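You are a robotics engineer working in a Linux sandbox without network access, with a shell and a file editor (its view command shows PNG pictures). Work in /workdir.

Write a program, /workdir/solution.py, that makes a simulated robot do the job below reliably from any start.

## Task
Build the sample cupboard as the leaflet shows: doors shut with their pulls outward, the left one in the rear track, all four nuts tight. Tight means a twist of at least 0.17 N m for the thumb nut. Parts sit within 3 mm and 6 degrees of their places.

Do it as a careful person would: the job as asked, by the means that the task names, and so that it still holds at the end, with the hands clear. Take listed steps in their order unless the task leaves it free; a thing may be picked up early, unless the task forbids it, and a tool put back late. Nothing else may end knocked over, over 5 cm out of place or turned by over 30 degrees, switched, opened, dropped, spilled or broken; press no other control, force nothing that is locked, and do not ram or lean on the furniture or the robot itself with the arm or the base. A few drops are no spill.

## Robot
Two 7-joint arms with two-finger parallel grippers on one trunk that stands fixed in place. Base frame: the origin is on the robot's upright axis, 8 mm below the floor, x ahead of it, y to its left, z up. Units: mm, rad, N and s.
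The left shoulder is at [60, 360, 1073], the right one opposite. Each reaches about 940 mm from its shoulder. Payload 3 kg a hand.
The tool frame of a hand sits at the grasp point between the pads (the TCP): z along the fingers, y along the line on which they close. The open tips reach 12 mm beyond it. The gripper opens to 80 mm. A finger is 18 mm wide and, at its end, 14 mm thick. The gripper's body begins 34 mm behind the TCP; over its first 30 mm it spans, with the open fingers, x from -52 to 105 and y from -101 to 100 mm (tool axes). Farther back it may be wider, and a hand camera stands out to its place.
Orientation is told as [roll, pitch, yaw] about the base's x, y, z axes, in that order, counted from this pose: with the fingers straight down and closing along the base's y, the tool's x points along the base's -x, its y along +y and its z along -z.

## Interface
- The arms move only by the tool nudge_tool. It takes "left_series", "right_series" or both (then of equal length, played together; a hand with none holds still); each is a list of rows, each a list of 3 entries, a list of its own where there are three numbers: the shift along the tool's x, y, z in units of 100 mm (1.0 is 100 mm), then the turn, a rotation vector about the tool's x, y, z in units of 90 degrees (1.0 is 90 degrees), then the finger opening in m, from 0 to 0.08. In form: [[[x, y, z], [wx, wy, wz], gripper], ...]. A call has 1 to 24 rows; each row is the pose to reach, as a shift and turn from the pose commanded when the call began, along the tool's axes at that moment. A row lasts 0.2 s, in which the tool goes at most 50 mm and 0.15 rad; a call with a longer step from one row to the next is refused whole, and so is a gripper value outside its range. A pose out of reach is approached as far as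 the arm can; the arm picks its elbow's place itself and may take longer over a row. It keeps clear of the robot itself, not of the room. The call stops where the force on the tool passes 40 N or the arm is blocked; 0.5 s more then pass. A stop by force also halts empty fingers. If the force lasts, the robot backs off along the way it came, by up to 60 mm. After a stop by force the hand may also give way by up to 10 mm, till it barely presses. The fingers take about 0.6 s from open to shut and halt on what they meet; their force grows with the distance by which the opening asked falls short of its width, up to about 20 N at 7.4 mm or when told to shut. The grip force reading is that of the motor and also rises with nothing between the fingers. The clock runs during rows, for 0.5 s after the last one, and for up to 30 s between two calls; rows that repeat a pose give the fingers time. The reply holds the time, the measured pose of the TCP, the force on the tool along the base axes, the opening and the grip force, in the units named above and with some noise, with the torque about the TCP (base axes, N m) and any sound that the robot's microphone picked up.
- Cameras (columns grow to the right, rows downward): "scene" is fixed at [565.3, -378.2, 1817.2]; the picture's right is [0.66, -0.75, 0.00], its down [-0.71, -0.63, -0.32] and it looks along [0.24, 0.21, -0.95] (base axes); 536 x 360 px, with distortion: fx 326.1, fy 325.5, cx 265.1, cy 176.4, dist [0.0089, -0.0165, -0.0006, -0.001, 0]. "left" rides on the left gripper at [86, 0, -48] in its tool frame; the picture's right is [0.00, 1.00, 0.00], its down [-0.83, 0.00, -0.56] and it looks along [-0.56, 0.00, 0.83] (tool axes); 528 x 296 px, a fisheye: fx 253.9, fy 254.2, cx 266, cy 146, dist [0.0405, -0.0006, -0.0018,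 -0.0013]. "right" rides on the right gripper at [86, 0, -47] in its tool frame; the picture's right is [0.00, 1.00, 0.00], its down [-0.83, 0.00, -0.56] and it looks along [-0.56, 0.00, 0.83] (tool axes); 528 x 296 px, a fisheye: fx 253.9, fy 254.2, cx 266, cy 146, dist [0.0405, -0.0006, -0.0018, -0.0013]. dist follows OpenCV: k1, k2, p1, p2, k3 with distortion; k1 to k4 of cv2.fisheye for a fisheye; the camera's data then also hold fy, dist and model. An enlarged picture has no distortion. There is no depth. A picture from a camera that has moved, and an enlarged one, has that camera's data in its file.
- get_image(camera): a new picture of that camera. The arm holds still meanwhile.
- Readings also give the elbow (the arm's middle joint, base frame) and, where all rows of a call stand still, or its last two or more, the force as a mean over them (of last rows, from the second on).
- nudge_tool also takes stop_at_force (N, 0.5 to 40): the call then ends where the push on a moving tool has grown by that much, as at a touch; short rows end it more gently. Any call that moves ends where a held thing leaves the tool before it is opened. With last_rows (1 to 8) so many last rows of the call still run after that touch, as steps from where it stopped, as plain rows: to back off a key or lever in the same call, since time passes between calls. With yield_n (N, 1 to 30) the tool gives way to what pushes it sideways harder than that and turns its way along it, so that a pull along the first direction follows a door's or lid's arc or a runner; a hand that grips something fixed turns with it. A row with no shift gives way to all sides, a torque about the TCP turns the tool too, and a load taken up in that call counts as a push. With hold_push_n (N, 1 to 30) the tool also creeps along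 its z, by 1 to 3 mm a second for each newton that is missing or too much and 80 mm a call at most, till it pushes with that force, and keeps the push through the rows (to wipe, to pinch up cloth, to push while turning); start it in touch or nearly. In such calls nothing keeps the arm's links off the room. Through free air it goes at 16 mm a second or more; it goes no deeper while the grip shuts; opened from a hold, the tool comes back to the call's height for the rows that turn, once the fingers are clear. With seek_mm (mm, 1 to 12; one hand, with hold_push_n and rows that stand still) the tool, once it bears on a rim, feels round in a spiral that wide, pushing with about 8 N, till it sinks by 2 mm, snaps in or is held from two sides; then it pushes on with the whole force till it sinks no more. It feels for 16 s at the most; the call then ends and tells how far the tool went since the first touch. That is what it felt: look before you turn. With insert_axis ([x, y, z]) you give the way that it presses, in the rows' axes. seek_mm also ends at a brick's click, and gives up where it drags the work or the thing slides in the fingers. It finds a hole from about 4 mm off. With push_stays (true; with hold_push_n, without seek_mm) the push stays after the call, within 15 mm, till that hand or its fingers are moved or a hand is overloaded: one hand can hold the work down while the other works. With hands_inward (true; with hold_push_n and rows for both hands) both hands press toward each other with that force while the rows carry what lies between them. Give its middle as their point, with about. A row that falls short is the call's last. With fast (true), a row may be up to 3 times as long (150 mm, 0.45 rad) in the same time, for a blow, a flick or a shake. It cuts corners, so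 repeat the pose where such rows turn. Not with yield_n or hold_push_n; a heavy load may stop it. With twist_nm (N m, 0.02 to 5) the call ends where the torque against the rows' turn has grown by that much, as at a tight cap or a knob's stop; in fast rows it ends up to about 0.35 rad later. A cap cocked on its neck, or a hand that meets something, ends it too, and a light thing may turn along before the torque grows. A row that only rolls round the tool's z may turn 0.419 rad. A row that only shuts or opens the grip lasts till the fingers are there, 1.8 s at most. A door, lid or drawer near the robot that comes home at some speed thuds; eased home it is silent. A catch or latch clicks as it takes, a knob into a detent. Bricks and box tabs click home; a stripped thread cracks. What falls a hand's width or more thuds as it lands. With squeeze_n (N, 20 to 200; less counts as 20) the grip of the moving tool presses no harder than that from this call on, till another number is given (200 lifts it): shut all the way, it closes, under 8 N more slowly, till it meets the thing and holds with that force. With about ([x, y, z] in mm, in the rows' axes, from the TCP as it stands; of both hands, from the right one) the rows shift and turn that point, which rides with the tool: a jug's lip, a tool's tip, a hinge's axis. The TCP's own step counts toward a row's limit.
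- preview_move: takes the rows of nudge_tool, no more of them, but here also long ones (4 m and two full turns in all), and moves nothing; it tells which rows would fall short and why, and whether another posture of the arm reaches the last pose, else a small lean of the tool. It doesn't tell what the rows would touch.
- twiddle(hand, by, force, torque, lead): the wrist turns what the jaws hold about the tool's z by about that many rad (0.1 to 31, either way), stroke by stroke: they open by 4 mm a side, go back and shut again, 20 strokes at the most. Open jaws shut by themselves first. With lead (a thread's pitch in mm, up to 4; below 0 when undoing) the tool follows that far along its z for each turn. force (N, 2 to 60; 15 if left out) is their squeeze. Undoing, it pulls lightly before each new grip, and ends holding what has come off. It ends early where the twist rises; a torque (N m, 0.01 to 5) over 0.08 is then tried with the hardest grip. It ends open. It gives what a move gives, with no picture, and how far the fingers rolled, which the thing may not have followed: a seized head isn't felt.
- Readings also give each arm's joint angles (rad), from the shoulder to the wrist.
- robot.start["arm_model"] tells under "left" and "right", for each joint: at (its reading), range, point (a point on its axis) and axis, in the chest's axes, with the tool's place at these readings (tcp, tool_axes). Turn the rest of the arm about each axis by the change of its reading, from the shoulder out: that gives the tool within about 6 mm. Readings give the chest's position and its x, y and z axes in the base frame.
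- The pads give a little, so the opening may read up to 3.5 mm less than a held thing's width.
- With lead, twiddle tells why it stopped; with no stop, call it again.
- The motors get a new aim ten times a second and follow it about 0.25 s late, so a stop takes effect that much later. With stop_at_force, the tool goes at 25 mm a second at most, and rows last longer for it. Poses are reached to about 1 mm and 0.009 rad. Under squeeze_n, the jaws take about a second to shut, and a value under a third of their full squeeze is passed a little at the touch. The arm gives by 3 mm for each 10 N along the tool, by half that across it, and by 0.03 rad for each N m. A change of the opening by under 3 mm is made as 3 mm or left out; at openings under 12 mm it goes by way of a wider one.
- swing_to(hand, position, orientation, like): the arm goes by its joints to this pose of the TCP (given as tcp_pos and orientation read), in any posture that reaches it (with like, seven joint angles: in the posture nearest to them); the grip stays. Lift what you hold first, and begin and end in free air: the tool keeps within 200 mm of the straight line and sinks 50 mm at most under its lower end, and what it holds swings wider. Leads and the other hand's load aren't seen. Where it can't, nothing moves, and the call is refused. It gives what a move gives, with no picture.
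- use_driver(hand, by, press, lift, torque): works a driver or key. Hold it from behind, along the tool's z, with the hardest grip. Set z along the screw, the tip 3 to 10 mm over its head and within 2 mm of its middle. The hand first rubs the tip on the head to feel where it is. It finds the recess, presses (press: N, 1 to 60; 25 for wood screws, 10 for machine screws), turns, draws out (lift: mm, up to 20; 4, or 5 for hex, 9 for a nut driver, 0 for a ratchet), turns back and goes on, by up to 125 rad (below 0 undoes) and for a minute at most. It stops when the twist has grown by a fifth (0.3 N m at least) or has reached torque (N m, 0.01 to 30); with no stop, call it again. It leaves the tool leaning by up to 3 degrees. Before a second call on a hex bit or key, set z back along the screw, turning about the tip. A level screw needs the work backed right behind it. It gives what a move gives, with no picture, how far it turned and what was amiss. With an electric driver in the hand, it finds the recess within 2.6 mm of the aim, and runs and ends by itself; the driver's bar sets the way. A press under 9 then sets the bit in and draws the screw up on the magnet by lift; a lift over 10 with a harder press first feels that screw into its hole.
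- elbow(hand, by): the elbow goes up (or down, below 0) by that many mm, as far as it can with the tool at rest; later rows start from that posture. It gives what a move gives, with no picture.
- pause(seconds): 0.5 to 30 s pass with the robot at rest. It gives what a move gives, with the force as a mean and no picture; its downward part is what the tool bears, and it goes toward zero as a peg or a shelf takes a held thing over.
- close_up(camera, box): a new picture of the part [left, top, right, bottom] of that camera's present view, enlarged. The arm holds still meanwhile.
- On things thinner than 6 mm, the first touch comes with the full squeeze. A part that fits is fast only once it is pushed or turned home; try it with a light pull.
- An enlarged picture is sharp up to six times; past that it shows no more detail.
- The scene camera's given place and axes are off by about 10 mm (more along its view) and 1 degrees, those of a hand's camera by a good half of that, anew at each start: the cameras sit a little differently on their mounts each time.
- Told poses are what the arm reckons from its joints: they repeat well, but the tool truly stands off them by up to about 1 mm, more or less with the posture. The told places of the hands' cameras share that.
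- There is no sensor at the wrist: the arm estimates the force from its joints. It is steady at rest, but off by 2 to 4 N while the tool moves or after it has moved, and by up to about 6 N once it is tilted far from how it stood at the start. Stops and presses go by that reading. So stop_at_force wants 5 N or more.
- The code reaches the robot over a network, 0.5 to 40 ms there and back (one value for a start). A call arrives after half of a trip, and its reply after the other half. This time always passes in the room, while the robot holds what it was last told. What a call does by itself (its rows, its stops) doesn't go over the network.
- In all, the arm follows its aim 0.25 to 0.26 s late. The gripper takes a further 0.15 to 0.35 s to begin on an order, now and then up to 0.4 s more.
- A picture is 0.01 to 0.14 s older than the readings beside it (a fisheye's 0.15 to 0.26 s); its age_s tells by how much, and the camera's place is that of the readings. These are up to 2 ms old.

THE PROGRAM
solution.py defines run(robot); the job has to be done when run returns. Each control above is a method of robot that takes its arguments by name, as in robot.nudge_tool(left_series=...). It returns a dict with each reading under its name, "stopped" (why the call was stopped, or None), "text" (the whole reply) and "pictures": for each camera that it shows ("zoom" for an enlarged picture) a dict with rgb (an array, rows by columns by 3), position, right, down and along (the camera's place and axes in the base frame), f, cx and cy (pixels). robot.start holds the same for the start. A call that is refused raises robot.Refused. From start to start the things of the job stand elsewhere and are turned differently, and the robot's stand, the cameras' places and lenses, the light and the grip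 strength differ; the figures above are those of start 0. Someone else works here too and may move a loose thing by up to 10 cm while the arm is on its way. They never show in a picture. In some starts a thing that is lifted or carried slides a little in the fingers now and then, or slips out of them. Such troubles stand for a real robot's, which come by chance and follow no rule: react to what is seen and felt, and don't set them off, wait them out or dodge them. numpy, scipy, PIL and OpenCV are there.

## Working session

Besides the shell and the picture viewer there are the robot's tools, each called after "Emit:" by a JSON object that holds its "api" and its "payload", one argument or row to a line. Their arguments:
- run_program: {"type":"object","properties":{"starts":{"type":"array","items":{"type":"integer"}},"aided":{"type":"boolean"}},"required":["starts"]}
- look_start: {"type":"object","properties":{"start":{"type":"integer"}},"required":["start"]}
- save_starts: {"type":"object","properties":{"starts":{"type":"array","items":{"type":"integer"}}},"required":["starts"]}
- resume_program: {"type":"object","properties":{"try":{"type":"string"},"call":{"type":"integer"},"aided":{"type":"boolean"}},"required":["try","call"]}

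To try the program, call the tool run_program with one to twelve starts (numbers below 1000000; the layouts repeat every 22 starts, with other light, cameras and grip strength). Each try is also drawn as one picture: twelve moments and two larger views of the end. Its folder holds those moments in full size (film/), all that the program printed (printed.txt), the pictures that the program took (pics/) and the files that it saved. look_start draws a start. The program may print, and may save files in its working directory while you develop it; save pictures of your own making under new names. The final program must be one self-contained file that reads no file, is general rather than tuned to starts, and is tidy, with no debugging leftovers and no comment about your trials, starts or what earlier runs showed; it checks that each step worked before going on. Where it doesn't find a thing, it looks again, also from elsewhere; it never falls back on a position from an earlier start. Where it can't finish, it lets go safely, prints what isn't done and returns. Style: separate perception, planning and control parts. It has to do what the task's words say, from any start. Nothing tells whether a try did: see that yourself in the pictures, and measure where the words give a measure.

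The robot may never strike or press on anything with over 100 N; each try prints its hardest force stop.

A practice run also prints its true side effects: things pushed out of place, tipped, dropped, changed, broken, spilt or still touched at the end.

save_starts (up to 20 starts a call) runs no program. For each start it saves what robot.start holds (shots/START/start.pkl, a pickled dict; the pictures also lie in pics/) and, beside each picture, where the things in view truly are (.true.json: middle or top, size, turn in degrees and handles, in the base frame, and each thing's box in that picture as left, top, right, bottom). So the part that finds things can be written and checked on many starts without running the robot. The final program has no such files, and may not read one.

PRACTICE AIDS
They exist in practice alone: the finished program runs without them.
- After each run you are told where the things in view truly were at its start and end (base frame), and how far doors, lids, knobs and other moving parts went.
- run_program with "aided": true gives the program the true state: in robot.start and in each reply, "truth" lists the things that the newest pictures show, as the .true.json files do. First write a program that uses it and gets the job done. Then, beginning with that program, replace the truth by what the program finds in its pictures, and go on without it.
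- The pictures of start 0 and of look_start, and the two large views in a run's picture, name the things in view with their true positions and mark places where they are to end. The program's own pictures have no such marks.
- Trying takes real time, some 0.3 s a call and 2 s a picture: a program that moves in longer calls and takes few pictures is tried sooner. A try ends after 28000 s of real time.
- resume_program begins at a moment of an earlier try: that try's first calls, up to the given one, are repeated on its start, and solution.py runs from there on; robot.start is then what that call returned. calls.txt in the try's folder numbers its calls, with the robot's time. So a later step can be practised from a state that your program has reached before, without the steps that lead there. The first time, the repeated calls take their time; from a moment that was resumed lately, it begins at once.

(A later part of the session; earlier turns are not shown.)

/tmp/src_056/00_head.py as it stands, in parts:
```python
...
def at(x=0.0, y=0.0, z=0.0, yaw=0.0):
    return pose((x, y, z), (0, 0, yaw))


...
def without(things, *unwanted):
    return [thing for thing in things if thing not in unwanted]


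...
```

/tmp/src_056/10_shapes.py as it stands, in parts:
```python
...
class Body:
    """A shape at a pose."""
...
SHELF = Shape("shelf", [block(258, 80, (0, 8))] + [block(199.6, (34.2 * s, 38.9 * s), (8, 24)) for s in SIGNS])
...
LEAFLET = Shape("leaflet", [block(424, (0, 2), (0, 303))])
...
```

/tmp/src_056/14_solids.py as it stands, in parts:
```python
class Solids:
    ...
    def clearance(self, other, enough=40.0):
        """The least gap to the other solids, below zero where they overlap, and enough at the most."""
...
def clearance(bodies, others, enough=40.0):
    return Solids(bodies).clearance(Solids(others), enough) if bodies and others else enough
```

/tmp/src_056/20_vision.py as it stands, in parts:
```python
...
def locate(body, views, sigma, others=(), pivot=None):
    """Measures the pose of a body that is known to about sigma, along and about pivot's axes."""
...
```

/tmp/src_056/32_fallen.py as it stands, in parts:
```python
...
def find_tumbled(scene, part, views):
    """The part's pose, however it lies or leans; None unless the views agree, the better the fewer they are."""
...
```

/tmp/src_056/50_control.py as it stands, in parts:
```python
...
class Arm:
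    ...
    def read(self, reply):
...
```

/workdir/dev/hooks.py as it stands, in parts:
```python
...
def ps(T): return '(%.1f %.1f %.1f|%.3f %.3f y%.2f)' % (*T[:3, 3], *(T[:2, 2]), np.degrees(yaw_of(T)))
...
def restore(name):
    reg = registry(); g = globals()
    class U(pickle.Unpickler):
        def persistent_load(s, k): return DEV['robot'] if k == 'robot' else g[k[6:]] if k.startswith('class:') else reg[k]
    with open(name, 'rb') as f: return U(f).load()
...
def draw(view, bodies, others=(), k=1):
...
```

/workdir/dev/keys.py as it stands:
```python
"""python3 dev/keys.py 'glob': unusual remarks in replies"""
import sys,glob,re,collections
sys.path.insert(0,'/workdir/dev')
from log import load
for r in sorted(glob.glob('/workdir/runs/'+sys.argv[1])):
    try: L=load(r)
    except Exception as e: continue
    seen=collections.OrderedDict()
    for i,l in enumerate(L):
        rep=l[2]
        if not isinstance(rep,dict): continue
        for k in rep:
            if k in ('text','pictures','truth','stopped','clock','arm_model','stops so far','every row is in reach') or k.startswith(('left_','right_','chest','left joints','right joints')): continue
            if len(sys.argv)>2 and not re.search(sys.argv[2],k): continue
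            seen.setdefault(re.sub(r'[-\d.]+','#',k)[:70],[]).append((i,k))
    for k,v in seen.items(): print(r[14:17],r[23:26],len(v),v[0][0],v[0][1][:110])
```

Emit:
{"api": "run_program", "payload": {
  "starts": [276,271,280,281,282,283],
  "aided": true
}}

```text
start 276: the program ran to its end; ended at 1972 s after 1317 calls; force stops 0; side effects: none; picture: runs/057_start276/film.png
truly, at the start (base frame, mm): cupboard base middle [721.0, -90.0, 815.0], turned -100.0 degrees; corner post middle [598.0, -340.0, 807.0], turned -88.0 degrees; corner post middle [658.0, -337.0, 807.0], turned -88.0 degrees; corner post middle [718.0, -335.0, 807.0], turned -88.0 degrees; corner post middle [778.0, -332.0, 807.0], turned -88.0 degrees; back panel middle [848.0, 212.0, 804.0], turned -106.0 degrees; side panel middle [701.0, 172.0, 804.0], turned -106.0 degrees; sliding door middle [747.0, 306.0, 802.0], turned -106.0 degrees; side panel middle [761.0, 154.0, 804.0], turned -106.0 degrees; sliding door middle [806.0, 289.0, 802.0], turned -106.0 degrees; divider panel middle [661.0, 236.0, 773.0], turned -106.0 degrees; lipped shelf middle [864.0, -71.0, 742.0], turned -102.0 degrees; cupboard top middle [663.0, -515.0, 763.0], turned 162.0 degrees; thumb nut middle [625.0, 34.0, 738.0], turned -117.0 degrees; thumb nut middle [591.0, -27.0, 738.0], turned 56.0 degrees; thumb nut middle [606.0, -84.0, 738.0], turned 177.0 degrees
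truly, at the end (base frame, mm): cupboard base middle [612.0, -66.0, 815.0], turned -104.0 degrees; corner post middle [633.0, -210.0, 811.0], turned -14.0 degrees; corner post middle [592.0, 79.0, 811.0], turned -14.0 degrees; corner post middle [526.0, -183.0, 811.0], turned -14.0 degrees; corner post middle [698.0, 53.0, 811.0], turned 76.0 degrees; back panel middle [666.0, -79.0, 811.0], turned -104.0 degrees; side panel middle [643.0, 60.0, 811.0], turned -14.0 degrees; sliding door middle [579.0, 1.0, 811.0], turned -104.0 degrees; side panel middle [581.0, -190.0, 811.0], turned 166.0 degrees; sliding door middle [539.0, -107.0, 811.0], turned 76.0 degrees; divider panel middle [612.0, -66.0, 780.0], turned 166.0 degrees; lipped shelf middle [612.0, -66.0, 827.0], turned -104.0 degrees; cupboard top middle [613.0, -66.0, 895.0], turned -104.0 degrees; thumb nut middle [633.0, -210.0, 894.0], turned -104.0 degrees; thumb nut middle [699.0, 52.0, 894.0], turned 68.0 degrees; thumb nut middle [526.0, -183.0, 894.0], turned -35.0 degrees
The cupboard is built.

start 271: the program ran to its end; ended at 968 s after 649 calls; force stops 0; side effects: none; picture: runs/057_start271/film.png
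truly, at the start (base frame, mm): cupboard base middle [627.0, 83.0, 827.0], turned -77.0 degrees; corner post middle [585.0, -166.0, 819.0], turned -71.0 degrees; corner post middle [642.0, -146.0, 819.0], turned -71.0 degrees; corner post middle [699.0, -126.0, 819.0], turned -71.0 degrees; corner post middle [755.0, -107.0, 819.0], turned -71.0 degrees; back panel middle [592.0, 455.0, 816.0], turned -62.0 degrees; side panel middle [515.0, 323.0, 816.0], turned -62.0 degrees; sliding door middle [453.0, 451.0, 814.0], turned -62.0 degrees; side panel middle [570.0, 352.0, 816.0], turned -62.0 degrees; sliding door middle [508.0, 480.0, 814.0], turned -62.0 degrees; divider panel middle [442.0, 340.0, 785.0], turned -62.0 degrees; lipped shelf middle [753.0, 129.0, 754.0], turned -80.0 degrees; cupboard top middle [711.0, -289.0, 775.0], turned -173.0 degrees; thumb nut middle [485.0, 212.0, 750.0], turned 128.0 degrees; thumb nut middle [477.0, 150.0, 750.0], turned -124.0 degrees; thumb nut middle [496.0, 92.0, 750.0], turned 72.0 degrees
truly, at the end (base frame, mm): cupboard base middle [526.0, 60.0, 827.0], turned -77.0 degrees; corner post middle [550.0, 204.0, 823.0], turned 13.0 degrees; corner post middle [502.0, -84.0, 823.0], turned -78.0 degrees; corner post middle [442.0, 179.0, 823.0], turned 13.0 degrees; corner post middle [609.0, -60.0, 823.0], turned -76.0 degrees; back panel middle [580.0, 72.0, 823.0], turned -77.0 degrees; side panel middle [554.0, -67.0, 823.0], turned -167.0 degrees; sliding door middle [453.0, 451.0, 814.0], turned -62.0 degrees; side panel middle [497.0, 186.0, 823.0], turned 13.0 degrees; sliding door middle [508.0, 480.0, 814.0], turned -62.0 degrees; divider panel middle [524.0, 59.0, 792.0], turned -167.0 degrees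; lipped shelf middle [662.0, 104.0, 754.0], turned -81.0 degrees; cupboard top middle [711.0, -289.0, 775.0], turned -173.0 degrees; thumb nut middle [709.0, 373.0, 750.0], turned -129.0 degrees; thumb nut middle [701.0, 308.0, 750.0], turned -21.0 degrees; thumb nut middle [759.0, 322.0, 750.0], turned 86.0 degrees
Stopped, as the shelf can't be brought to its place by either arm. Not done: shelf, left door, right door, top, rear left nut, rear right nut, front left nut, front right nut.

start 280: the program ran to its end; ended at 1929 s after 1319 calls; force stops 0; side effects: none; picture: runs/057_start280/film.png
truly, at the start (base frame, mm): cupboard base middle [665.0, -191.0, 818.0], turned -100.0 degrees; corner post middle [560.0, -439.0, 810.0], turned -95.0 degrees; corner post middle [619.0, -445.0, 810.0], turned -95.0 degrees; corner post middle [679.0, -450.0, 810.0], turned -95.0 degrees; corner post middle [739.0, -455.0, 810.0], turned -95.0 degrees; back panel middle [873.0, 81.0, 807.0], turned -112.0 degrees; side panel middle [723.0, 55.0, 807.0], turned -112.0 degrees; sliding door middle [781.0, 185.0, 805.0], turned -112.0 degrees; side panel middle [781.0, 32.0, 807.0], turned -112.0 degrees; sliding door middle [839.0, 162.0, 805.0], turned -112.0 degrees; divider panel middle [689.0, 122.0, 776.0], turned -112.0 degrees; lipped shelf middle [798.0, -277.0, 745.0], turned 81.0 degrees; cupboard top middle [594.0, -617.0, 766.0], turned -175.0 degrees; thumb nut middle [580.0, 0.0, 741.0], turned -65.0 degrees; thumb nut middle [552.0, -132.0, 741.0], turned -149.0 degrees; thumb nut middle [527.0, -206.0, 741.0], turned -115.0 degrees
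truly, at the end (base frame, mm): cupboard base middle [577.0, -147.0, 818.0], turned -104.0 degrees; corner post middle [663.0, -29.0, 814.0], turned -14.0 degrees; corner post middle [491.0, -265.0, 814.0], turned -14.0 degrees; corner post middle [598.0, -291.0, 814.0], turned -14.0 degrees; corner post middle [556.0, -3.0, 814.0], turned -16.0 degrees; back panel middle [630.0, -160.0, 814.0], turned 76.0 degrees; side panel middle [546.0, -272.0, 814.0], turned 166.0 degrees; sliding door middle [543.0, -80.0, 814.0], turned -104.0 degrees; side panel middle [608.0, -22.0, 814.0], turned -14.0 degrees; sliding door middle [504.0, -188.0, 814.0], turned 76.0 degrees; divider panel middle [577.0, -147.0, 783.0], turned 166.0 degrees; lipped shelf middle [577.0, -145.0, 830.0], turned 76.0 degrees; cupboard top middle [578.0, -147.0, 898.0], turned -104.0 degrees; thumb nut middle [556.0, -3.0, 897.0], turned 76.0 degrees; thumb nut middle [491.0, -265.0, 897.0], turned -91.0 degrees; thumb nut middle [598.0, -291.0, 897.0], turned 36.0 degrees
The cupboard is built.

start 281: the program ran to its end; ended at 1864 s after 1270 calls; force stops 0; side effects: none; picture: runs/057_start281/film.png
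truly, at the start (base frame, mm): cupboard base middle [552.0, 71.0, 821.0], turned -76.0 degrees; corner post middle [462.0, -159.0, 813.0], turned -75.0 degrees; corner post middle [520.0, -143.0, 813.0], turned -75.0 degrees; corner post middle [578.0, -127.0, 813.0], turned -75.0 degrees; corner post middle [636.0, -111.0, 813.0], turned -75.0 degrees; back panel middle [567.0, 432.0, 810.0], turned -86.0 degrees; side panel middle [443.0, 344.0, 810.0], turned -86.0 degrees; sliding door middle [440.0, 486.0, 808.0], turned -86.0 degrees; side panel middle [504.0, 348.0, 810.0], turned -86.0 degrees; sliding door middle [502.0, 490.0, 808.0], turned -86.0 degrees; divider panel middle [384.0, 391.0, 779.0], turned -86.0 degrees; lipped shelf middle [726.0, 96.0, 748.0], turned -73.0 degrees; cupboard top middle [654.0, -243.0, 769.0], turned -159.0 degrees; thumb nut middle [426.0, 60.0, 744.0], turned -142.0 degrees; thumb nut middle [387.0, 128.0, 744.0], turned 11.0 degrees; thumb nut middle [430.0, 0.0, 744.0], turned 95.0 degrees
truly, at the end (base frame, mm): cupboard base middle [480.0, 52.0, 821.0], turned -77.0 degrees; corner post middle [565.0, -67.0, 817.0], turned -76.0 degrees; corner post middle [502.0, 196.0, 817.0], turned 13.0 degrees; corner post middle [458.0, -92.0, 817.0], turned -77.0 degrees; corner post middle [395.0, 171.0, 817.0], turned -76.0 degrees; back panel middle [533.0, 65.0, 817.0], turned -76.0 degrees; side panel middle [450.0, 178.0, 817.0], turned 13.0 degrees; sliding door middle [435.0, -19.0, 817.0], turned 103.0 degrees; side panel middle [511.0, -74.0, 817.0], turned -166.0 degrees; sliding door middle [419.0, 96.0, 817.0], turned -77.0 degrees; divider panel middle [480.0, 52.0, 786.0], turned -166.0 degrees; lipped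 shelf middle [481.0, 53.0, 833.0], turned -76.0 degrees; cupboard top middle [480.0, 52.0, 901.0], turned -77.0 degrees; thumb nut middle [395.0, 171.0, 900.0], turned -152.0 degrees; thumb nut middle [502.0, 196.0, 900.0], turned 97.0 degrees; thumb nut middle [565.0, -66.0, 900.0], turned 100.0 degrees
The cupboard is built.

start 282: the program ran to its end; ended at 1974 s after 1322 calls; force stops 0; side effects: none; picture: runs/057_start282/film.png
truly, at the start (base frame, mm): cupboard base middle [738.0, 65.0, 823.0], turned -86.0 degrees; corner post middle [692.0, -136.0, 816.0], turned -85.0 degrees; corner post middle [751.0, -131.0, 816.0], turned -85.0 degrees; corner post middle [811.0, -125.0, 816.0], turned -85.0 degrees; corner post middle [871.0, -120.0, 816.0], turned -85.0 degrees; back panel middle [831.0, 437.0, 813.0], turned -78.0 degrees; side panel middle [721.0, 332.0, 813.0], turned -78.0 degrees; sliding door middle [697.0, 472.0, 811.0], turned -78.0 degrees; side panel middle [781.0, 345.0, 813.0], turned -78.0 degrees; sliding door middle [758.0, 485.0, 811.0], turned -78.0 degrees; divider panel middle [656.0, 369.0, 782.0], turned -78.0 degrees; lipped shelf middle [877.0, 65.0, 751.0], turned -84.0 degrees; cupboard top middle [738.0, -307.0, 772.0], turned 179.0 degrees; thumb nut middle [594.0, 66.0, 747.0], turned 92.0 degrees; thumb nut middle [576.0, -37.0, 747.0], turned -79.0 degrees; thumb nut middle [631.0, -68.0, 747.0], turned -75.0 degrees
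truly, at the end (base frame, mm): cupboard base middle [612.0, 57.0, 823.0], turned -86.0 degrees; corner post middle [676.0, -74.0, 820.0], turned -86.0 degrees; corner post middle [548.0, 188.0, 820.0], turned 3.0 degrees; corner post middle [658.0, 195.0, 820.0], turned -86.0 degrees; corner post middle [566.0, -82.0, 820.0], turned -176.0 degrees; back panel middle [668.0, 61.0, 820.0], turned -86.0 degrees; side panel middle [621.0, -72.0, 820.0], turned -176.0 degrees; sliding door middle [560.0, 111.0, 820.0], turned -86.0 degrees; side panel middle [604.0, 185.0, 820.0], turned 4.0 degrees; sliding door middle [555.0, -4.0, 820.0], turned 94.0 degrees; divider panel middle [612.0, 57.0, 789.0], turned -176.0 degrees; lipped shelf middle [613.0, 58.0, 836.0], turned -87.0 degrees; cupboard top middle [613.0, 57.0, 904.0], turned -86.0 degrees; thumb nut middle [658.0, 195.0, 903.0], turned 109.0 degrees; thumb nut middle [676.0, -74.0, 903.0], turned -102.0 degrees; thumb nut middle [548.0, 188.0, 903.0], turned 33.0 degrees
The cupboard is built.

start 283: the program ran to its end; ended at 1978 s after 1393 calls; force stops 0; side effects: none; picture: runs/057_start283/film.png
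truly, at the start (base frame, mm): cupboard base middle [622.0, 19.0, 830.0], turned -92.0 degrees; corner post middle [515.0, -237.0, 822.0], turned -89.0 degrees; corner post middle [575.0, -236.0, 822.0], turned -89.0 degrees; corner post middle [635.0, -235.0, 822.0], turned -89.0 degrees; corner post middle [695.0, -233.0, 822.0], turned -89.0 degrees; back panel middle [667.0, 332.0, 819.0], turned -98.0 degrees; side panel middle [527.0, 270.0, 819.0], turned -98.0 degrees; sliding door middle [553.0, 410.0, 817.0], turned -98.0 degrees; side panel middle [588.0, 262.0, 819.0], turned -98.0 degrees; sliding door middle [614.0, 402.0, 817.0], turned -98.0 degrees; divider panel middle [478.0, 328.0, 788.0], turned -98.0 degrees; lipped shelf middle [768.0, 25.0, 757.0], turned -87.0 degrees; cupboard top middle [726.0, -401.0, 778.0], turned 179.0 degrees; thumb nut middle [475.0, 127.0, 753.0], turned 38.0 degrees; thumb nut middle [478.0, 16.0, 753.0], turned -128.0 degrees; thumb nut middle [475.0, -56.0, 753.0], turned 145.0 degrees
truly, at the end (base frame, mm): cupboard base middle [521.0, 14.0, 830.0], turned -93.0 degrees; corner post middle [460.0, -119.0, 826.0], turned -3.0 degrees; corner post middle [570.0, -124.0, 826.0], turned -92.0 degrees; corner post middle [582.0, 146.0, 826.0], turned -3.0 degrees; corner post middle [473.0, 151.0, 826.0], turned -3.0 degrees; back panel middle [576.0, 12.0, 826.0], turned -93.0 degrees; side panel middle [528.0, 142.0, 826.0], turned -3.0 degrees; sliding door middle [458.0, -41.0, 826.0], turned 87.0 degrees; side panel middle [516.0, -116.0, 826.0], turned 177.0 degrees; sliding door middle [475.0, 73.0, 826.0], turned -93.0 degrees; divider panel middle [521.0, 14.0, 795.0], turned 178.0 degrees; lipped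 shelf middle [523.0, 14.0, 842.0], turned -92.0 degrees; cupboard top middle [522.0, 15.0, 910.0], turned -93.0 degrees; thumb nut middle [583.0, 146.0, 909.0], turned -169.0 degrees; thumb nut middle [473.0, 151.0, 909.0], turned 129.0 degrees; thumb nut middle [460.0, -119.0, 909.0], turned -137.0 degrees
The cupboard is built.
```

```bash
cd /workdir; for r in runs/057*; do echo == $r; W=130 dev/d $(basename $r) "TROUBLE|SLIP|SHORT|found|gaps" | head -11; done; python3 dev/keys.py '057*' 'lean|ram|touch|struck|heard' | head; ls runs/057_start271/*.pkl | sed 's/.*\///' | grep -E "job|tumbled" | tr '\n' ' '
```

```text
== runs/057_start271
545 TROUBLE the shelf isn't where it was advance>fill>insert>take>grasp>measure
557 found shelf (752.9 127.7 740.7|-0.000 0.003 y100.63) (899.9 164.4 793.6|0.832 0.034 y92.49)
557 TROUBLE the shelf can't be brought to its place by either arm advance>fill>plan
569 found shelf (899.9 164.4 793.6|0.832 0.034 y92.49) (897.9 156.5 789.3|0.807 0.033 y92.47)
569 TROUBLE the shelf can't be brought to its place by either arm advance>fill>plan
581 found shelf (897.9 156.5 789.3|0.807 0.033 y92.47) (898.9 156.9 788.4|0.783 0.029 y92.45)
590 found shelf (898.9 156.9 788.4|0.783 0.029 y92.45) (914.0 56.2 777.1|0.454 0.002 y-87.72)
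590 TROUBLE the shelf can't be brought to its place by either arm advance>fill>plan
604 found shelf (914.0 56.2 777.1|0.454 0.002 y-87.72) (907.7 166.5 781.8|0.682 0.041 y-87.13)
604 TROUBLE the shelf can't be brought to its place by either arm advance>fill>plan
619 found shelf (907.7 166.5 781.8|0.682 0.041 y-87.13) (899.4 57.1 781.6|0.862 0.037 y-87.45)
== runs/057_start276
125 TROUBLE the thumb nut isn't where it was advance>make_room>put_aside>shift>take>grasp>measure
145 found thumb nut (604.9 -84.0 731.1|-0.000 -0.000 y-0.00) (545.5 -151.4 731.7|0.000 0.000 y-0.00)
1034 SLIP (826.5 -258.0 762.4|0.003 -0.001 y165.85) (826.0 -258.4 731.9|-0.000 -0.000 y165.79)
1034 TROUBLE the thumb nut slipped out of the fingers advance>fill>insert>take>move>follow><genexpr>>_drive>check_hold
1051 found thumb nut (826.0 -258.4 731.9|-0.000 -0.000 y165.79) (826.0 -257.9 731.7|0.000 -0.000 y0.00)
1310 gaps [np.float64(0.8), np.float64(0.3)]
== runs/057_start280
115 TROUBLE the thumb nut isn't where it was advance>make_room>put_aside>shift>take>grasp>measure
130 found thumb nut (580.4 -0.3 732.8|-0.000 -0.000 y-0.00) (566.4 -79.1 733.9|-0.000 0.000 y0.00)
345 TROUBLE lower
443 TROUBLE the back panel isn't between the fingers advance>fill>insert>take>grasp
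453 found in group back panel (873.5 81.0 741.7|-0.001 -0.002 y-111.73) (873.8 81.0 742.3|-0.001 -0.002 y-111.76)
1309 gaps [np.float64(0.8), np.float64(0.5)]
== runs/057_start281
1261 gaps [np.float64(0.4), np.float64(-0.2)]
== runs/057_start282
120 TROUBLE the thumb nut isn't between the fingers advance>make_room>put_aside>shift>take>grasp
139 found thumb nut (606.5 13.7 739.4|0.000 -0.000 y0.00) (586.4 -42.3 739.9|0.000 0.000 y-0.00)
743 SHORT left 0 12
1314 gaps [np.float64(1.7), np.float64(0.3)]
== runs/057_start283
1144 TROUBLE lower
1387 gaps [np.float64(0.0), np.float64(-0.2)]
job_0076.pkl job_0233.pkl job_0285.pkl job_0329.pkl job_0375.pkl job_0416.pkl job_0455.pkl job_0495.pkl job_0537.pkl tumbled_0557.pkl tumbled_0569.pkl tumbled_0581.pkl tumbled_0590.pkl tumbled_0604.pkl tumbled_0619.pkl tumbled_0631.pkl tumbled_0643.pkl 
```

```bash
cd /workdir && grep -n "LEAFLET" src/* | cut -c1-170; grep -n "^SEEN" src/*; grep -n "class Novelty" -A26 src/32_fallen.py | cut -d- -f2-; cat > /tmp/t.py <<'E'
exec(open('/workdir/dev/vis.py').read())
D=restore('runs/057_start271/tumbled_0557.pkl'); scene,part,views=D['scene'],D['part'],D['views']
L=[b for b in scene.fixtures if b.shape is LEAFLET]; print([ps(b.pose) for b in L],len(views))
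fr=find_tumbled(scene,part,views); f=Body(SHELF,fr); print(ps(fr),clearance([f],L))
true=Body(SHELF,at(662,104,scene.table,np.radians(-81)))
print('false',locate(f,views,(1,1,1,.01,.01,.01),without(scene.things,part)).score,'true',locate(true,views,(3,3,1,.01,.01,.03),without(scene.things,part)).score)
cv2.imwrite('/tmp/m.png',np.hstack([draw(v,[f,true,*L],without(scene.things,part,*L)) for v in views]))
E
python3 /tmp/t.py
```

```text
src/10_shapes.py:210:LEAFLET = Shape("leaflet", [block(424, (0, 2), (0, 303))])
src/10_shapes.py:249:LEANING_LEAFLET = Body(LEAFLET, pose((0, 0, 2), (-np.pi / 6, 0, 0)))
src/30_search.py:235:    fits = [locate(Body(LEAFLET, foot @ LEANING_LEAFLET.pose), views, (45, 30, 1, 0.003, 0.001, 0.07), others, foot)
src/30_search.py:238:    return Body(LEAFLET, fit.pose) if fit.score > SEEN else None
src/30_search.py:268:    if scene.spare(SHELF) and not any(thing.shape is LEAFLET for thing in scene.fixtures):
src/32_fallen.py:98:    supports = [scene.room[0], *(thing for thing in others if thing.shape is not LEAFLET)]
src/30_search.py:9:SEEN = 0.5                                      # the least score of a thing that is there
8:class Novelty:
    """The edges in a view that none of the known bodies explains."""

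    def __init__(self, view, known):
        self.view, self.known, self.eye = view, known, view.pose[:3, 3]
        sets = [(apply(body.pose, points), tangents @ body.pose[:3, :3].T)
                for body in known for points, tangents, _ in (body.shape.edges, body.shape.creases)]
        cells, normals, inside = self._traces(*map(np.concatenate, zip(*sets)))
        explained = distance_maps(cells[inside], np.arctan2(normals[inside, 1], normals[inside, 0]), view.size)
        pixels, angles = view.edges
        new = explained[direction_of(np.c_[np.cos(angles), np.sin(angles)]), pixels[:, 1], pixels[:, 0]] > 2.5
        new &= view.sees(self.eye + 200 * view.rays(pixels))
        self.nearness = 1 / (1 + (np.float32(distance_maps(pixels[new], angles[new], view.size)) / 3) ** 2)
        drawing = np.zeros(view.size[::-1], np.uint8)
        drawing[pixels[new, 1], pixels[new, 0]] = 255
        lines = cv2.HoughLinesP(drawing, 1, 0.01, 16, minLineLength=22, maxLineGap=4)
        self.lines = view.rays(np.reshape([] if lines is None else lines, (-1, 2, 2)))

    def _traces(self, points, tangents):
        """The pixels and normals of points on edges, and which of them are in the picture."""
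        pixels, depth = self.view.project(points)
        normals = (self.view.project(points + tangents)[0] - pixels)[..., ::-1] * (1, -1)
        return np.int32(pixels.clip(0, self.view.size - 1) + 0.49), normals, self.view.holds(pixels, depth)

    def support(self, points, tangents, careful=False):
        """From 0 to 1 for each row of points: how near they show to such edges; if careful, hidden ones don't count."""
        cells, normals, seen = self._traces(points, tangents)
['(879.6 83.9 742.3|0.500 0.020 y-87.67)'] 2
(899.9 164.4 793.6|0.832 0.034 y92.49) -5.3087464520895065
false 0.8579826791717532 true 0.7699030492288996
```

View /tmp/m.png

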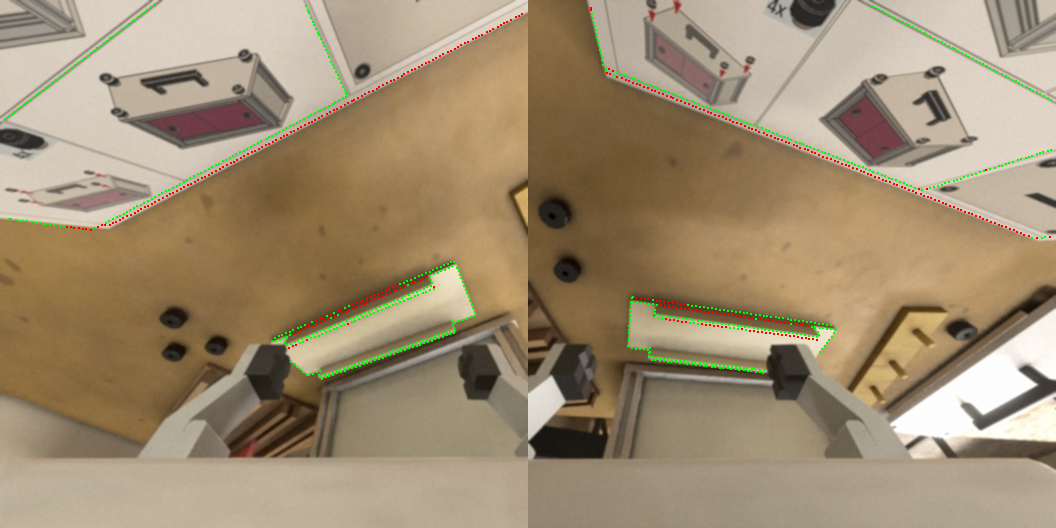

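```bash
cd /workdir && sed -n 228,275p src/30_search.py | grep -v '^$'; grep -n "def unhidden" -A14 src/*.py | cut -d- -f3-; grep -n "def tilt_of" -A3 src/00_head.py; ls runs/*/tumbled_*.pkl | wc -l; ls dev/*.py | tr '\n' ' '
```

```text
            best, found = (np.mean(scores) + min(scores)) / 2, bodies
    return found
def find_leaflet(views, shelf, corner, others):
    """The leaflet, which leans behind the shelf."""
    behind = placed(corner @ at(yaw=-np.pi / 2), shelf.pose[:3, 3]) @ at(y=100)
    fits = [locate(Body(LEAFLET, foot @ LEANING_LEAFLET.pose), views, (45, 30, 1, 0.003, 0.001, 0.07), others, foot)
            for foot in (behind @ at(x=x) for x in (-120, 0, 120))]
    fit = max(fits, key=lambda fit: fit.score)
    return Body(LEAFLET, fit.pose) if fit.score > SEEN else None
def find_nuts(chart, count, others, within):
    """Up to so many nuts at places that pass the test within, apart from the other bodies."""
    places = (place for place in chart.dull_spots(150)
              if within(place[:3, 3]) and clearance([Body(NUT, place)], others) > -7
              and any(view.sees(place[None, :3, 3] + 10 * UP, others)[0] for view in chart.views))
    fits = [fit_nut(place, chart.views, others) for place in itertools.islice(places, count and 2 * count + 1)]
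    nuts = []
    for fit in fits:
        nut = Body(NUT, fit.pose)
        fit.score *= max((dullness(nut, view, others) for view in best_views(nut, chart.views)), default=0.0)
    for fit in sorted(fits, key=lambda fit: -fit.score):
        dbg("  candidate", "thumb nut", ps(fit.pose), round(fit.score, 2))  #DBG
        if fit.score > NUT_SEEN and clearance([Body(NUT, fit.pose)], [*others, *nuts]) > -3:
            nuts.append(Body(NUT, fit.pose))
    return nuts[:count]
def take_stock(scene, tiles, far_views):
    """Adds to the scene what it lacks and the views show; tells whether the kit is complete then."""
    chart = Chart(tiles, scene.table)
    for group in KIT:
        if not any(thing.shape is group[0].shape for thing in scene.things):
            for body in find_group(chart, group, scene.things) or ():
                (scene.fixtures if body.shape in (RACK, STAND) else scene.loose).append(body)
                if body.shape is TOP:
                    scene.fixtures.append(Body(BEARER, raised(body.pose, -BEARER.height)))
    corner = chart.table_corner(scene.extent)
    if scene.spare(SHELF) and not any(thing.shape is LEAFLET for thing in scene.fixtures):
        scene.fixtures += filter(None, [find_leaflet(far_views, scene.spare(SHELF)[0], corner, scene.things)])
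    scene.loose += find_nuts(chart, len(NUT_SEATS) - len(scene.spare(NUT)), scene.things,
                             lambda point: np.linalg.norm(point - scene.base.middle) < 500)
    scene.furnish(chart.table_corner(scene.extent))
    return len(scene.loose) == sum(map(len, STEPS))
src/20_vision.py:14:def unhidden(points, seen, eye, bodies, margin=0.8):
    """Narrows seen down to the points that none of the bodies hides from eye."""
    for body in bodies:
        into, left = inverse(body.pose), np.flatnonzero(seen)
        seen[left] = ~body.shape.hides(apply(into, points[left]), apply(into, eye), margin)
    return seen


@dataclass(eq=False)
class Offset:
    """How a camera truly stands against the pose that is told for it."""
    pose: np.ndarray


class View:
69:def tilt_of(frame):
70-    return np.arccos(np.clip(frame[2, 2], -1, 1))
71-
72-
83
dev/arm.py dev/calls.py dev/carries.py dev/ctl0.py dev/drift.py dev/drift2.py dev/drift3.py dev/drift4.py dev/dropstat.py dev/e1.py dev/e2.py dev/e3.py dev/e4.py dev/e5.py dev/e6.py dev/e7.py dev/e8.py dev/e9.py dev/ed.py dev/elbow.py dev/g1.py dev/g2.py dev/hooks.py dev/ik.py dev/keys.py dev/log.py dev/m1.py dev/maps.py dev/nutmeas.py dev/nuts.py dev/nutstat.py dev/nutviews.py dev/nutzone.py dev/offsets.py dev/q1.py dev/q10.py dev/q2.py dev/q3.py dev/q4.py dev/q5.py dev/q6.py dev/q7.py dev/q8.py dev/q9.py dev/rehearse.py dev/rescue.py dev/rescuestat.py dev/resurvey.py dev/s7.py dev/slides.py dev/special_drop.py dev/special_retreat.py dev/special_skew.py dev/special_tip.py dev/stats.py dev/stops.py dev/swiv.py dev/synth.py dev/t1.py dev/t2.py dev/t3.py dev/t4.py dev/t5.py dev/t6.py dev/t7.py dev/t8.py dev/t9.py dev/top.py dev/tri.py dev/tumb.py dev/vis.py dev/when.py dev/wipe.py dev/x0.py 
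```

```bash
cd /workdir; ls src; wc -l src/*; cat src/32_fallen.py
```

```text
00_head.py
10_shapes.py
12_robot.py
14_solids.py
16_cupboard.py
20_vision.py
30_search.py
32_fallen.py
40_plan.py
50_control.py
52_mover.py
54_survey.py
56_fitter.py
60_job.py
   126 src/00_head.py
   252 src/10_shapes.py
    81 src/12_robot.py
    41 src/14_solids.py
   181 src/16_cupboard.py
   334 src/20_vision.py
   275 src/30_search.py
   214 src/32_fallen.py
   687 src/40_plan.py
   232 src/50_control.py
    52 src/52_mover.py
   228 src/54_survey.py
   236 src/56_fitter.py
   187 src/60_job.py
  3126 total
# ======================================================================
# Perception: finding a part that has gone astray
# ======================================================================

ROAM = 300.0    # how far a part may have got from where it was last known to be


class Novelty:
    """The edges in a view that none of the known bodies explains."""

    def __init__(self, view, known):
        self.view, self.known, self.eye = view, known, view.pose[:3, 3]
        sets = [(apply(body.pose, points), tangents @ body.pose[:3, :3].T)
                for body in known for points, tangents, _ in (body.shape.edges, body.shape.creases)]
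        cells, normals, inside = self._traces(*map(np.concatenate, zip(*sets)))
        explained = distance_maps(cells[inside], np.arctan2(normals[inside, 1], normals[inside, 0]), view.size)
        pixels, angles = view.edges
        new = explained[direction_of(np.c_[np.cos(angles), np.sin(angles)]), pixels[:, 1], pixels[:, 0]] > 2.5
        new &= view.sees(self.eye + 200 * view.rays(pixels))
        self.nearness = 1 / (1 + (np.float32(distance_maps(pixels[new], angles[new], view.size)) / 3) ** 2)
        drawing = np.zeros(view.size[::-1], np.uint8)
        drawing[pixels[new, 1], pixels[new, 0]] = 255
        lines = cv2.HoughLinesP(drawing, 1, 0.01, 16, minLineLength=22, maxLineGap=4)
        self.lines = view.rays(np.reshape([] if lines is None else lines, (-1, 2, 2)))

    def _traces(self, points, tangents):
        """The pixels and normals of points on edges, and which of them are in the picture."""
        pixels, depth = self.view.project(points)
        normals = (self.view.project(points + tangents)[0] - pixels)[..., ::-1] * (1, -1)
        return np.int32(pixels.clip(0, self.view.size - 1) + 0.49), normals, self.view.holds(pixels, depth)

    def support(self, points, tangents, careful=False):
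        """From 0 to 1 for each row of points: how near they show to such edges; if careful, hidden ones don't count."""
        cells, normals, seen = self._traces(points, tangents)
        if careful:
            seen = unhidden(points.reshape(-1, 3), seen.ravel(), self.eye, self.known, -1.0).reshape(seen.shape)
        return (self.nearness[direction_of(normals), cells[..., 1], cells[..., 0]] * seen).mean(1)


def novel_lines(novelties, table, point, count):
    """The ends of the straight edges over the table, round a point, on which the views agree best."""
    def rates(ends, careful=False):
        run = ends[:, 1:] - ends[:, :1]
        points = ends[:, :1] + run * np.linspace(0, 1, 7)[:, None]
        return sum(novelty.support(points, unit(run), careful) ** 2 for novelty in novelties)

    found = [np.zeros((0, 2, 3))]
    for novelty, other in itertools.permutations(novelties, 2):
        normals = np.cross(other.lines[:, 0], other.lines[:, 1])
        for rays in novelty.lines:
            depths = (normals @ (other.eye - novelty.eye))[:, None] / (normals @ rays.T + 1e-12)
            ends = novelty.eye + rays * depths[..., None]
            local = apply(inverse(table.pose), ends)
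            ends = ends[((local > (0, -np.inf, -4)) & (local < (500, 0, 260)) & (abs(ends - point) < ROAM)).all((1, 2))]
            found.append(ends[np.argsort(-rates(ends))[:2]])
    found, lines = np.concatenate(found), []
    lengths = np.linalg.norm(found[:, 1] - found[:, 0], axis=1).clip(0, 80)
    for ends in found[np.argsort(-(rates(found, True) - 1) * np.sqrt(lengths))]:
        if len(lines) < count and all(np.linalg.norm((ends - line).mean(0)) > 10 for line in lines):
            lines.append(ends)
    return lines


def poses_along(shape, lines, novelties):
    """Ways to lay one of a shape's long edges on one of the lines, end to end, the likeliest first."""
    def axis_frame(point, tangent):
        return along(point, tangent, unit(np.cross(tangent, (0.6, 0.5, 0.4))))

    def likeliest(frames, careful=False):
        turns = frames[:, :3, :3].transpose(0, 2, 1)
        rates = sum(novelty.support(points @ turns + frames[:, None, :3, 3], tangents @ turns, careful)
                    for novelty in novelties)
        return frames[np.argsort(-rates)]

    edges = [edge for edge in shape.pieces if len(edge[0]) > 60]
    points, tangents = (np.concatenate(column)[::sum(map(len, column)) // 40] for column in zip(*edges))
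    corners = np.array([inverse(axis_frame(edge[k], sign * way[0]))
                        for edge, way in edges for k, sign in ((0, 1), (-1, -1))])
    turns = (np.array([at(yaw=yaw) for yaw in even_turns(63)])[:, None] @ corners).reshape(-1, 4, 4)
    guesses = [likeliest(axis_frame(start, unit(end - start)) @ turns)[:20]
               for ends in lines for start, end in (ends, ends[::-1])]
    return likeliest(np.reshape(guesses, (-1, 4, 4)), True)


def find_tumbled(scene, part, views):
    """The part's pose, however it lies or leans; None unless the views agree, the better the fewer they are."""
    def is_possible(body, overlap):
        return (clearance([body], scene.cupboard + scene.room) > -overlap
                and all(np.linalg.norm(body.middle - other.middle) > 12 for other in others if other.shape is shape))

    def fit_near(frame, sigma):
        fit = locate(Body(shape, frame), views, sigma, others, frame @ at(*shape.middle))
        there = Body(shape, fit.pose)
        dbg("  tumbled", shape.name, ps(fit.pose), round(fit.score, 2), round(clearance([there], supports), 1))  #DBG
        return fit if is_possible(there, 6) and clearance([there], supports) < 8 else Fit(frame)

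    shape, others = part.shape, without(scene.things, part)
    supports = [scene.room[0], *(thing for thing in others if thing.shape is not LEAFLET)]
    novelties, guesses = [Novelty(view, others) for view in views], []
    for frame in [part.pose, *poses_along(shape, novel_lines(novelties, scene.room[0], part.middle, 20), novelties)]:
        guess = Body(shape, frame)
        if (len(guesses) < 16 and all(np.linalg.norm(guess.middle - other.middle) > 6 for other in guesses)
                and is_possible(guess, 9)):
            guesses.append(guess)
    fits = [fit_near(guess.pose, (4, 4, 4, 0.05, 0.05, 0.05)) for guess in guesses]
    for sigma in ((3, 3, 15, 0.03, 0.03, 0.3), (8, 8, 8, 0.1, 0.1, 0.1), (2, 2, 6, 0.02, 0.02, 0.2)):
        fits += [fit_near(fit.pose, sigma) for fit in sorted(fits, key=lambda fit: fit.score)[-3:]]
    best = max(fits, key=lambda fit: fit.score, default=Fit(part.pose))
    if best.score < SEEN + 0.56 / min(len(views), 5):
        return None
    found = Body(shape, min((best.pose @ flip for flip in flips_of(shape)), key=tilt_of))
    return found.pose @ HALF_TURN if shape in TELLTALES and facing_evidence(found, views, others) < 0 else found.pose


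def find_stray_nut(scene, nut, views):
    """The pose of a nut that lies on the table or on a plate; None if none is seen."""
    others = without(scene.things, nut)
    for floor in [scene.room[0], *(thing for thing in others if thing.shape in (TOP, BASE, SHELF, RACK))]:
        level = max(scene.table, apply(floor.pose, floor.shape.blocks[0, 1])[2])
        for found in find_nuts(Chart(views, level), 1, others, floor.spans):
            return found.pose
    return None


def find_shifted(scene, body, views):
    """The body's pose if it is seen in its group, wherever that stands on the table; else None."""
    group = scene.group_of(body)
    foot, others = inverse(at(*group[0].pose[:2, 3], scene.table, yaw_of(group[0].pose))), without(scene.things, *group)
    pattern = [Body(member.shape, foot @ member.pose) for member in group]
    hidden, turns = (2 * len(group) // 3, (at(), HALF_TURN)) if body is scene.base else (0, [at()])
    found = find_group(Chart(views, scene.table), pattern, others, SEEN, hidden)
    if found:
        twin = found[group.index(body)]
        if locate(twin, views, (1.5, 1.5, 0.5, 0.02, 0.006, 0.02), [*others, *found]).score > SEEN + 0.15:
            return min((twin.pose @ turn for turn in turns), key=lambda frame: distance(body.pose, frame)[1])
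    return None


def track_neighbours(scene, part, views):
    """Measures the things that a fallen part may have pushed."""
    for thing in without(scene.things, part):
        group = scene.group_of(thing)
        if thing is group[0] and thing.shape is not NUT and part not in group and clearance([part], group) < 25:
            fit = relocate(thing, views, (3, 3, 0.3, 0.001, 0.001, 0.025), scene.things)
            dbg("  neighbour", thing.shape.name, round(fit.score, 2), step_between(thing.pose, fit.pose) * K6)  #DBG
            if fit.score > SEEN + 0.1:
                scene.note(thing, fit.pose)


def find_again(scene, body, views, earlier):
    """Looks in the views, helped by earlier ones, for a body that has moved or fallen; tells whether it was found."""
    frame = find_shifted(scene, body, views) if len(scene.group_of(body)) > 1 or body is scene.base else None
    if frame is not None:
        dbg("  found in group", body.shape.name, ps(body.pose), ps(frame))  #DBG
        scene.note(body, frame)
        return True
    if body.shape is NUT:
        frame = find_stray_nut(scene, body, views)
    elif body in scene.loose and earlier:
        keep("tumbled", views=earlier + views, part=body, scene=scene)  #DBG
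        frame = find_tumbled(scene, body, earlier + views)
    if frame is not None:
        dbg("  found", body.shape.name, ps(body.pose), ps(frame))  #DBG
        body.pose = frame
        track_neighbours(scene, body, earlier + views)
    return frame is not None


# ======================================================================
# Perception: measuring parts against the cupboard
# ======================================================================


def track_cupboard(scene, landmark, views):
    """Measures where the cupboard stands, by one of its parts; tells whether that was seen."""
    fit = relocate(landmark, views, (1.5, 1.5, 0.5, 0.001, 0.001, 0.008), scene.things)
    dbg("  tracked", round(fit.score, 2), step_between(landmark.pose, fit.pose) * K6)  #DBG
    if fit.score > SEEN - 0.1:
        scene.note(scene.base, upright(fit.pose @ inverse(landmark.pose) @ scene.base.pose))
    return fit.score > SEEN - 0.1


def measure_held(scene, part, tool, posts, views, offsets):
    """Measures a held part, the cupboard and some of its posts in the same views."""
    base = scene.base
    if not track_cupboard(scene, base, views):
        raise Missing(base)
    fit = relocate(part, views, (2, 1.0, 2.5, 0.012, 0.04, 0.012), scene.things, tool)
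    if fit.score < SEEN - 0.1:
        raise Trouble(f"the {part.shape.name} isn't seen in the hand")
    part.pose, before = fit.pose, base.pose
    freedom = {base: (1, 1, 1, 0.001, 0.001, 0.005), part: (1.5, 1.5, 1.5, 0.01, 0.01, 0.02),
               **{post: (0.5, 0.5, 0.3, 0.003, 0.003, 0.05) for post in posts},
               **{offset: (0.4, 0.4, 0.4, 0.0015, 0.0015, 0.0015) for offset in offsets}}
    score = (  #DBG
    adjust([(body, views) for body in (base, part, *posts)], freedom, scene.things)
    )  #DBG
    for body in without(scene.fitted.values(), *posts):
        body.pose = base.pose @ inverse(before) @ body.pose
    dbg("  adjusted", round(fit.score, 2), round(score, 2), step_between(before, base.pose) * K6)  #DBG


def measure_fitted(scene, part, views):
    """The pose of a part that was let go in the cupboard; None if it isn't seen."""
    track_cupboard(scene, scene.fitted[TOP_SEAT] if part.shape is NUT else scene.base, views)
    for view in views:
        view.offset = Offset(view.offset.pose)
        adjust([(body, [view]) for body in without(scene.cupboard, part)],
               {view.offset: (1, 1, 1, 0.002, 0.002, 0.002)}, scene.things)
    fit = relocate(part, views, (1.5, 1.5, 2, 0.015, 0.012, 0.02), scene.things)
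    dbg("  inspected", round(fit.score, 2), step_between(part.pose, fit.pose) * K6)  #DBG
    return fit.pose if fit.score > SEEN - 0.05 and (part.pose - fit.pose)[2, 3] < 5 else None
```

```bash
cd /workdir; cat dev/tumb.py; cat dev/vis.py; cat dev/ed.py; cat build.py; grep -n "LEAFLET\|leaflet" src/*.py
```

```text
"""python3 dev/tumb.py k n [regex]: find_tumbled on all saved cases"""
import sys,re; A=sys.argv[1:]
exec(open('/workdir/dev/vis.py').read())
np.seterr(all='ignore')
LOGS={}
def truth_of(f,d):
    r=os.path.dirname(f); L=LOGS.get(r) or LOGS.setdefault(r,load(r)); n=int(f[-8:-4]); sc,part=d['scene'],d['part']
    for k in sorted(range(n-20,min(len(L),n+10)),key=lambda k:abs(k-n)):
        for t in (L[k][2].get('truth') or []) if isinstance(L[k][2],dict) else []:
            if NAMES.get(t['name']) is part.shape and all(np.linalg.norm(b.middle-t['centre'])>15 for b in without(sc.things,part) if b.shape is part.shape): return t
ROWS=[]
def dbg(*a):
    if a[0]=='  tumbled': ROWS.append(a[2:])
    if a[0]=='  neighbour' and (a[2]<0.6 or np.abs(a[3][:2]).max()>2.5): print('  ',f[14:17],f[23:26],f[-8:-4],a[1],a[2],a[3][[0,1,5]].round())
if A:
  for f in [f for f in sorted(glob.glob('/workdir/runs/*/tumbled_*.pkl')) if not A[2:] or re.search(A[2],f)][int(A[0])::int(A[1])]:
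    d=restore(f); t=truth_of(f,d); ROWS.clear(); t0=time.time(); T=find_tumbled(d['scene'],d['part'],d['views'])
    if T is not None: d['part'].pose=T; track_neighbours(d['scene'],d['part'],d['views'])
    err=None if T is None or not t else int(np.linalg.norm(apply(T,d['part'].shape.middle)-t['centre']))
    print(f[14:17],f[23:26],f[-8:-4],d['part'].shape.name[:4],'v%d'%len(d['views']),'tilt',t and t.get('tilt'),'err',err,'best',sorted((float(r[1]) for r in ROWS),reverse=True)[:3],'%.0fs'%(time.time()-t0),flush=True)
import os
os.environ['OMP_NUM_THREADS']=os.environ['OPENBLAS_NUM_THREADS']='1'
import glob
RESUME=None
for f in sorted(glob.glob('/workdir/src/*.py'))+['/workdir/dev/hooks.py']: exec(compile(open(f).read(),f,'exec'))
def sub(p,*pairs):
    p='/workdir/src/'+p; s=open(p).read()
    for a,b in zip(pairs[::2],pairs[1::2]):
        assert s.count(a)==1,(p,a,s.count(a)); s=s.replace(a,b)
    open(p,'w').write(s)
def cut(p,start,new,end=None):
    p='/workdir/src/'+p; s=open(p).read(); i=s.index(start); j=s.index(end,i+1) if end else len(s)
    open(p,'w').write(s[:i]+new+s[j:])
"""python3 build.py [final | resume PKL]"""
import sys,glob,os
text=''.join(open(f).read() for f in sorted(glob.glob('/workdir/src/*.py')))
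if sys.argv[1:2]==['final']:
    text=''.join(l for l in text.splitlines(True) if not l.rstrip().endswith('#DBG'))
else:
    text+='\n\nRESUME=%r\n'%(os.path.abspath(sys.argv[2]) if sys.argv[1:2]==['resume'] else None)+'DROPS=%r\n'%(sys.argv[sys.argv.index('drops')+1:] if 'drops' in sys.argv else [])+open('/workdir/dev/hooks.py').read()
compile(text,'solution.py','exec'); open('/workdir/solution.py','w').write(text); print(len(text.splitlines()),'lines')
src/10_shapes.py:210:LEAFLET = Shape("leaflet", [block(424, (0, 2), (0, 303))])
src/10_shapes.py:249:LEANING_LEAFLET = Body(LEAFLET, pose((0, 0, 2), (-np.pi / 6, 0, 0)))
src/30_search.py:232:def find_leaflet(views, shelf, corner, others):
src/30_search.py:233:    """The leaflet, which leans behind the shelf."""
src/30_search.py:235:    fits = [locate(Body(LEAFLET, foot @ LEANING_LEAFLET.pose), views, (45, 30, 1, 0.003, 0.001, 0.07), others, foot)
src/30_search.py:238:    return Body(LEAFLET, fit.pose) if fit.score > SEEN else None
src/30_search.py:268:    if scene.spare(SHELF) and not any(thing.shape is LEAFLET for thing in scene.fixtures):
src/30_search.py:269:        scene.fixtures += filter(None, [find_leaflet(far_views, scene.spare(SHELF)[0], corner, scene.things)])
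src/32_fallen.py:98:    supports = [scene.room[0], *(thing for thing in others if thing.shape is not LEAFLET)]
src/60_job.py:10:    """Builds the cupboard in the leaflet's order."""
```

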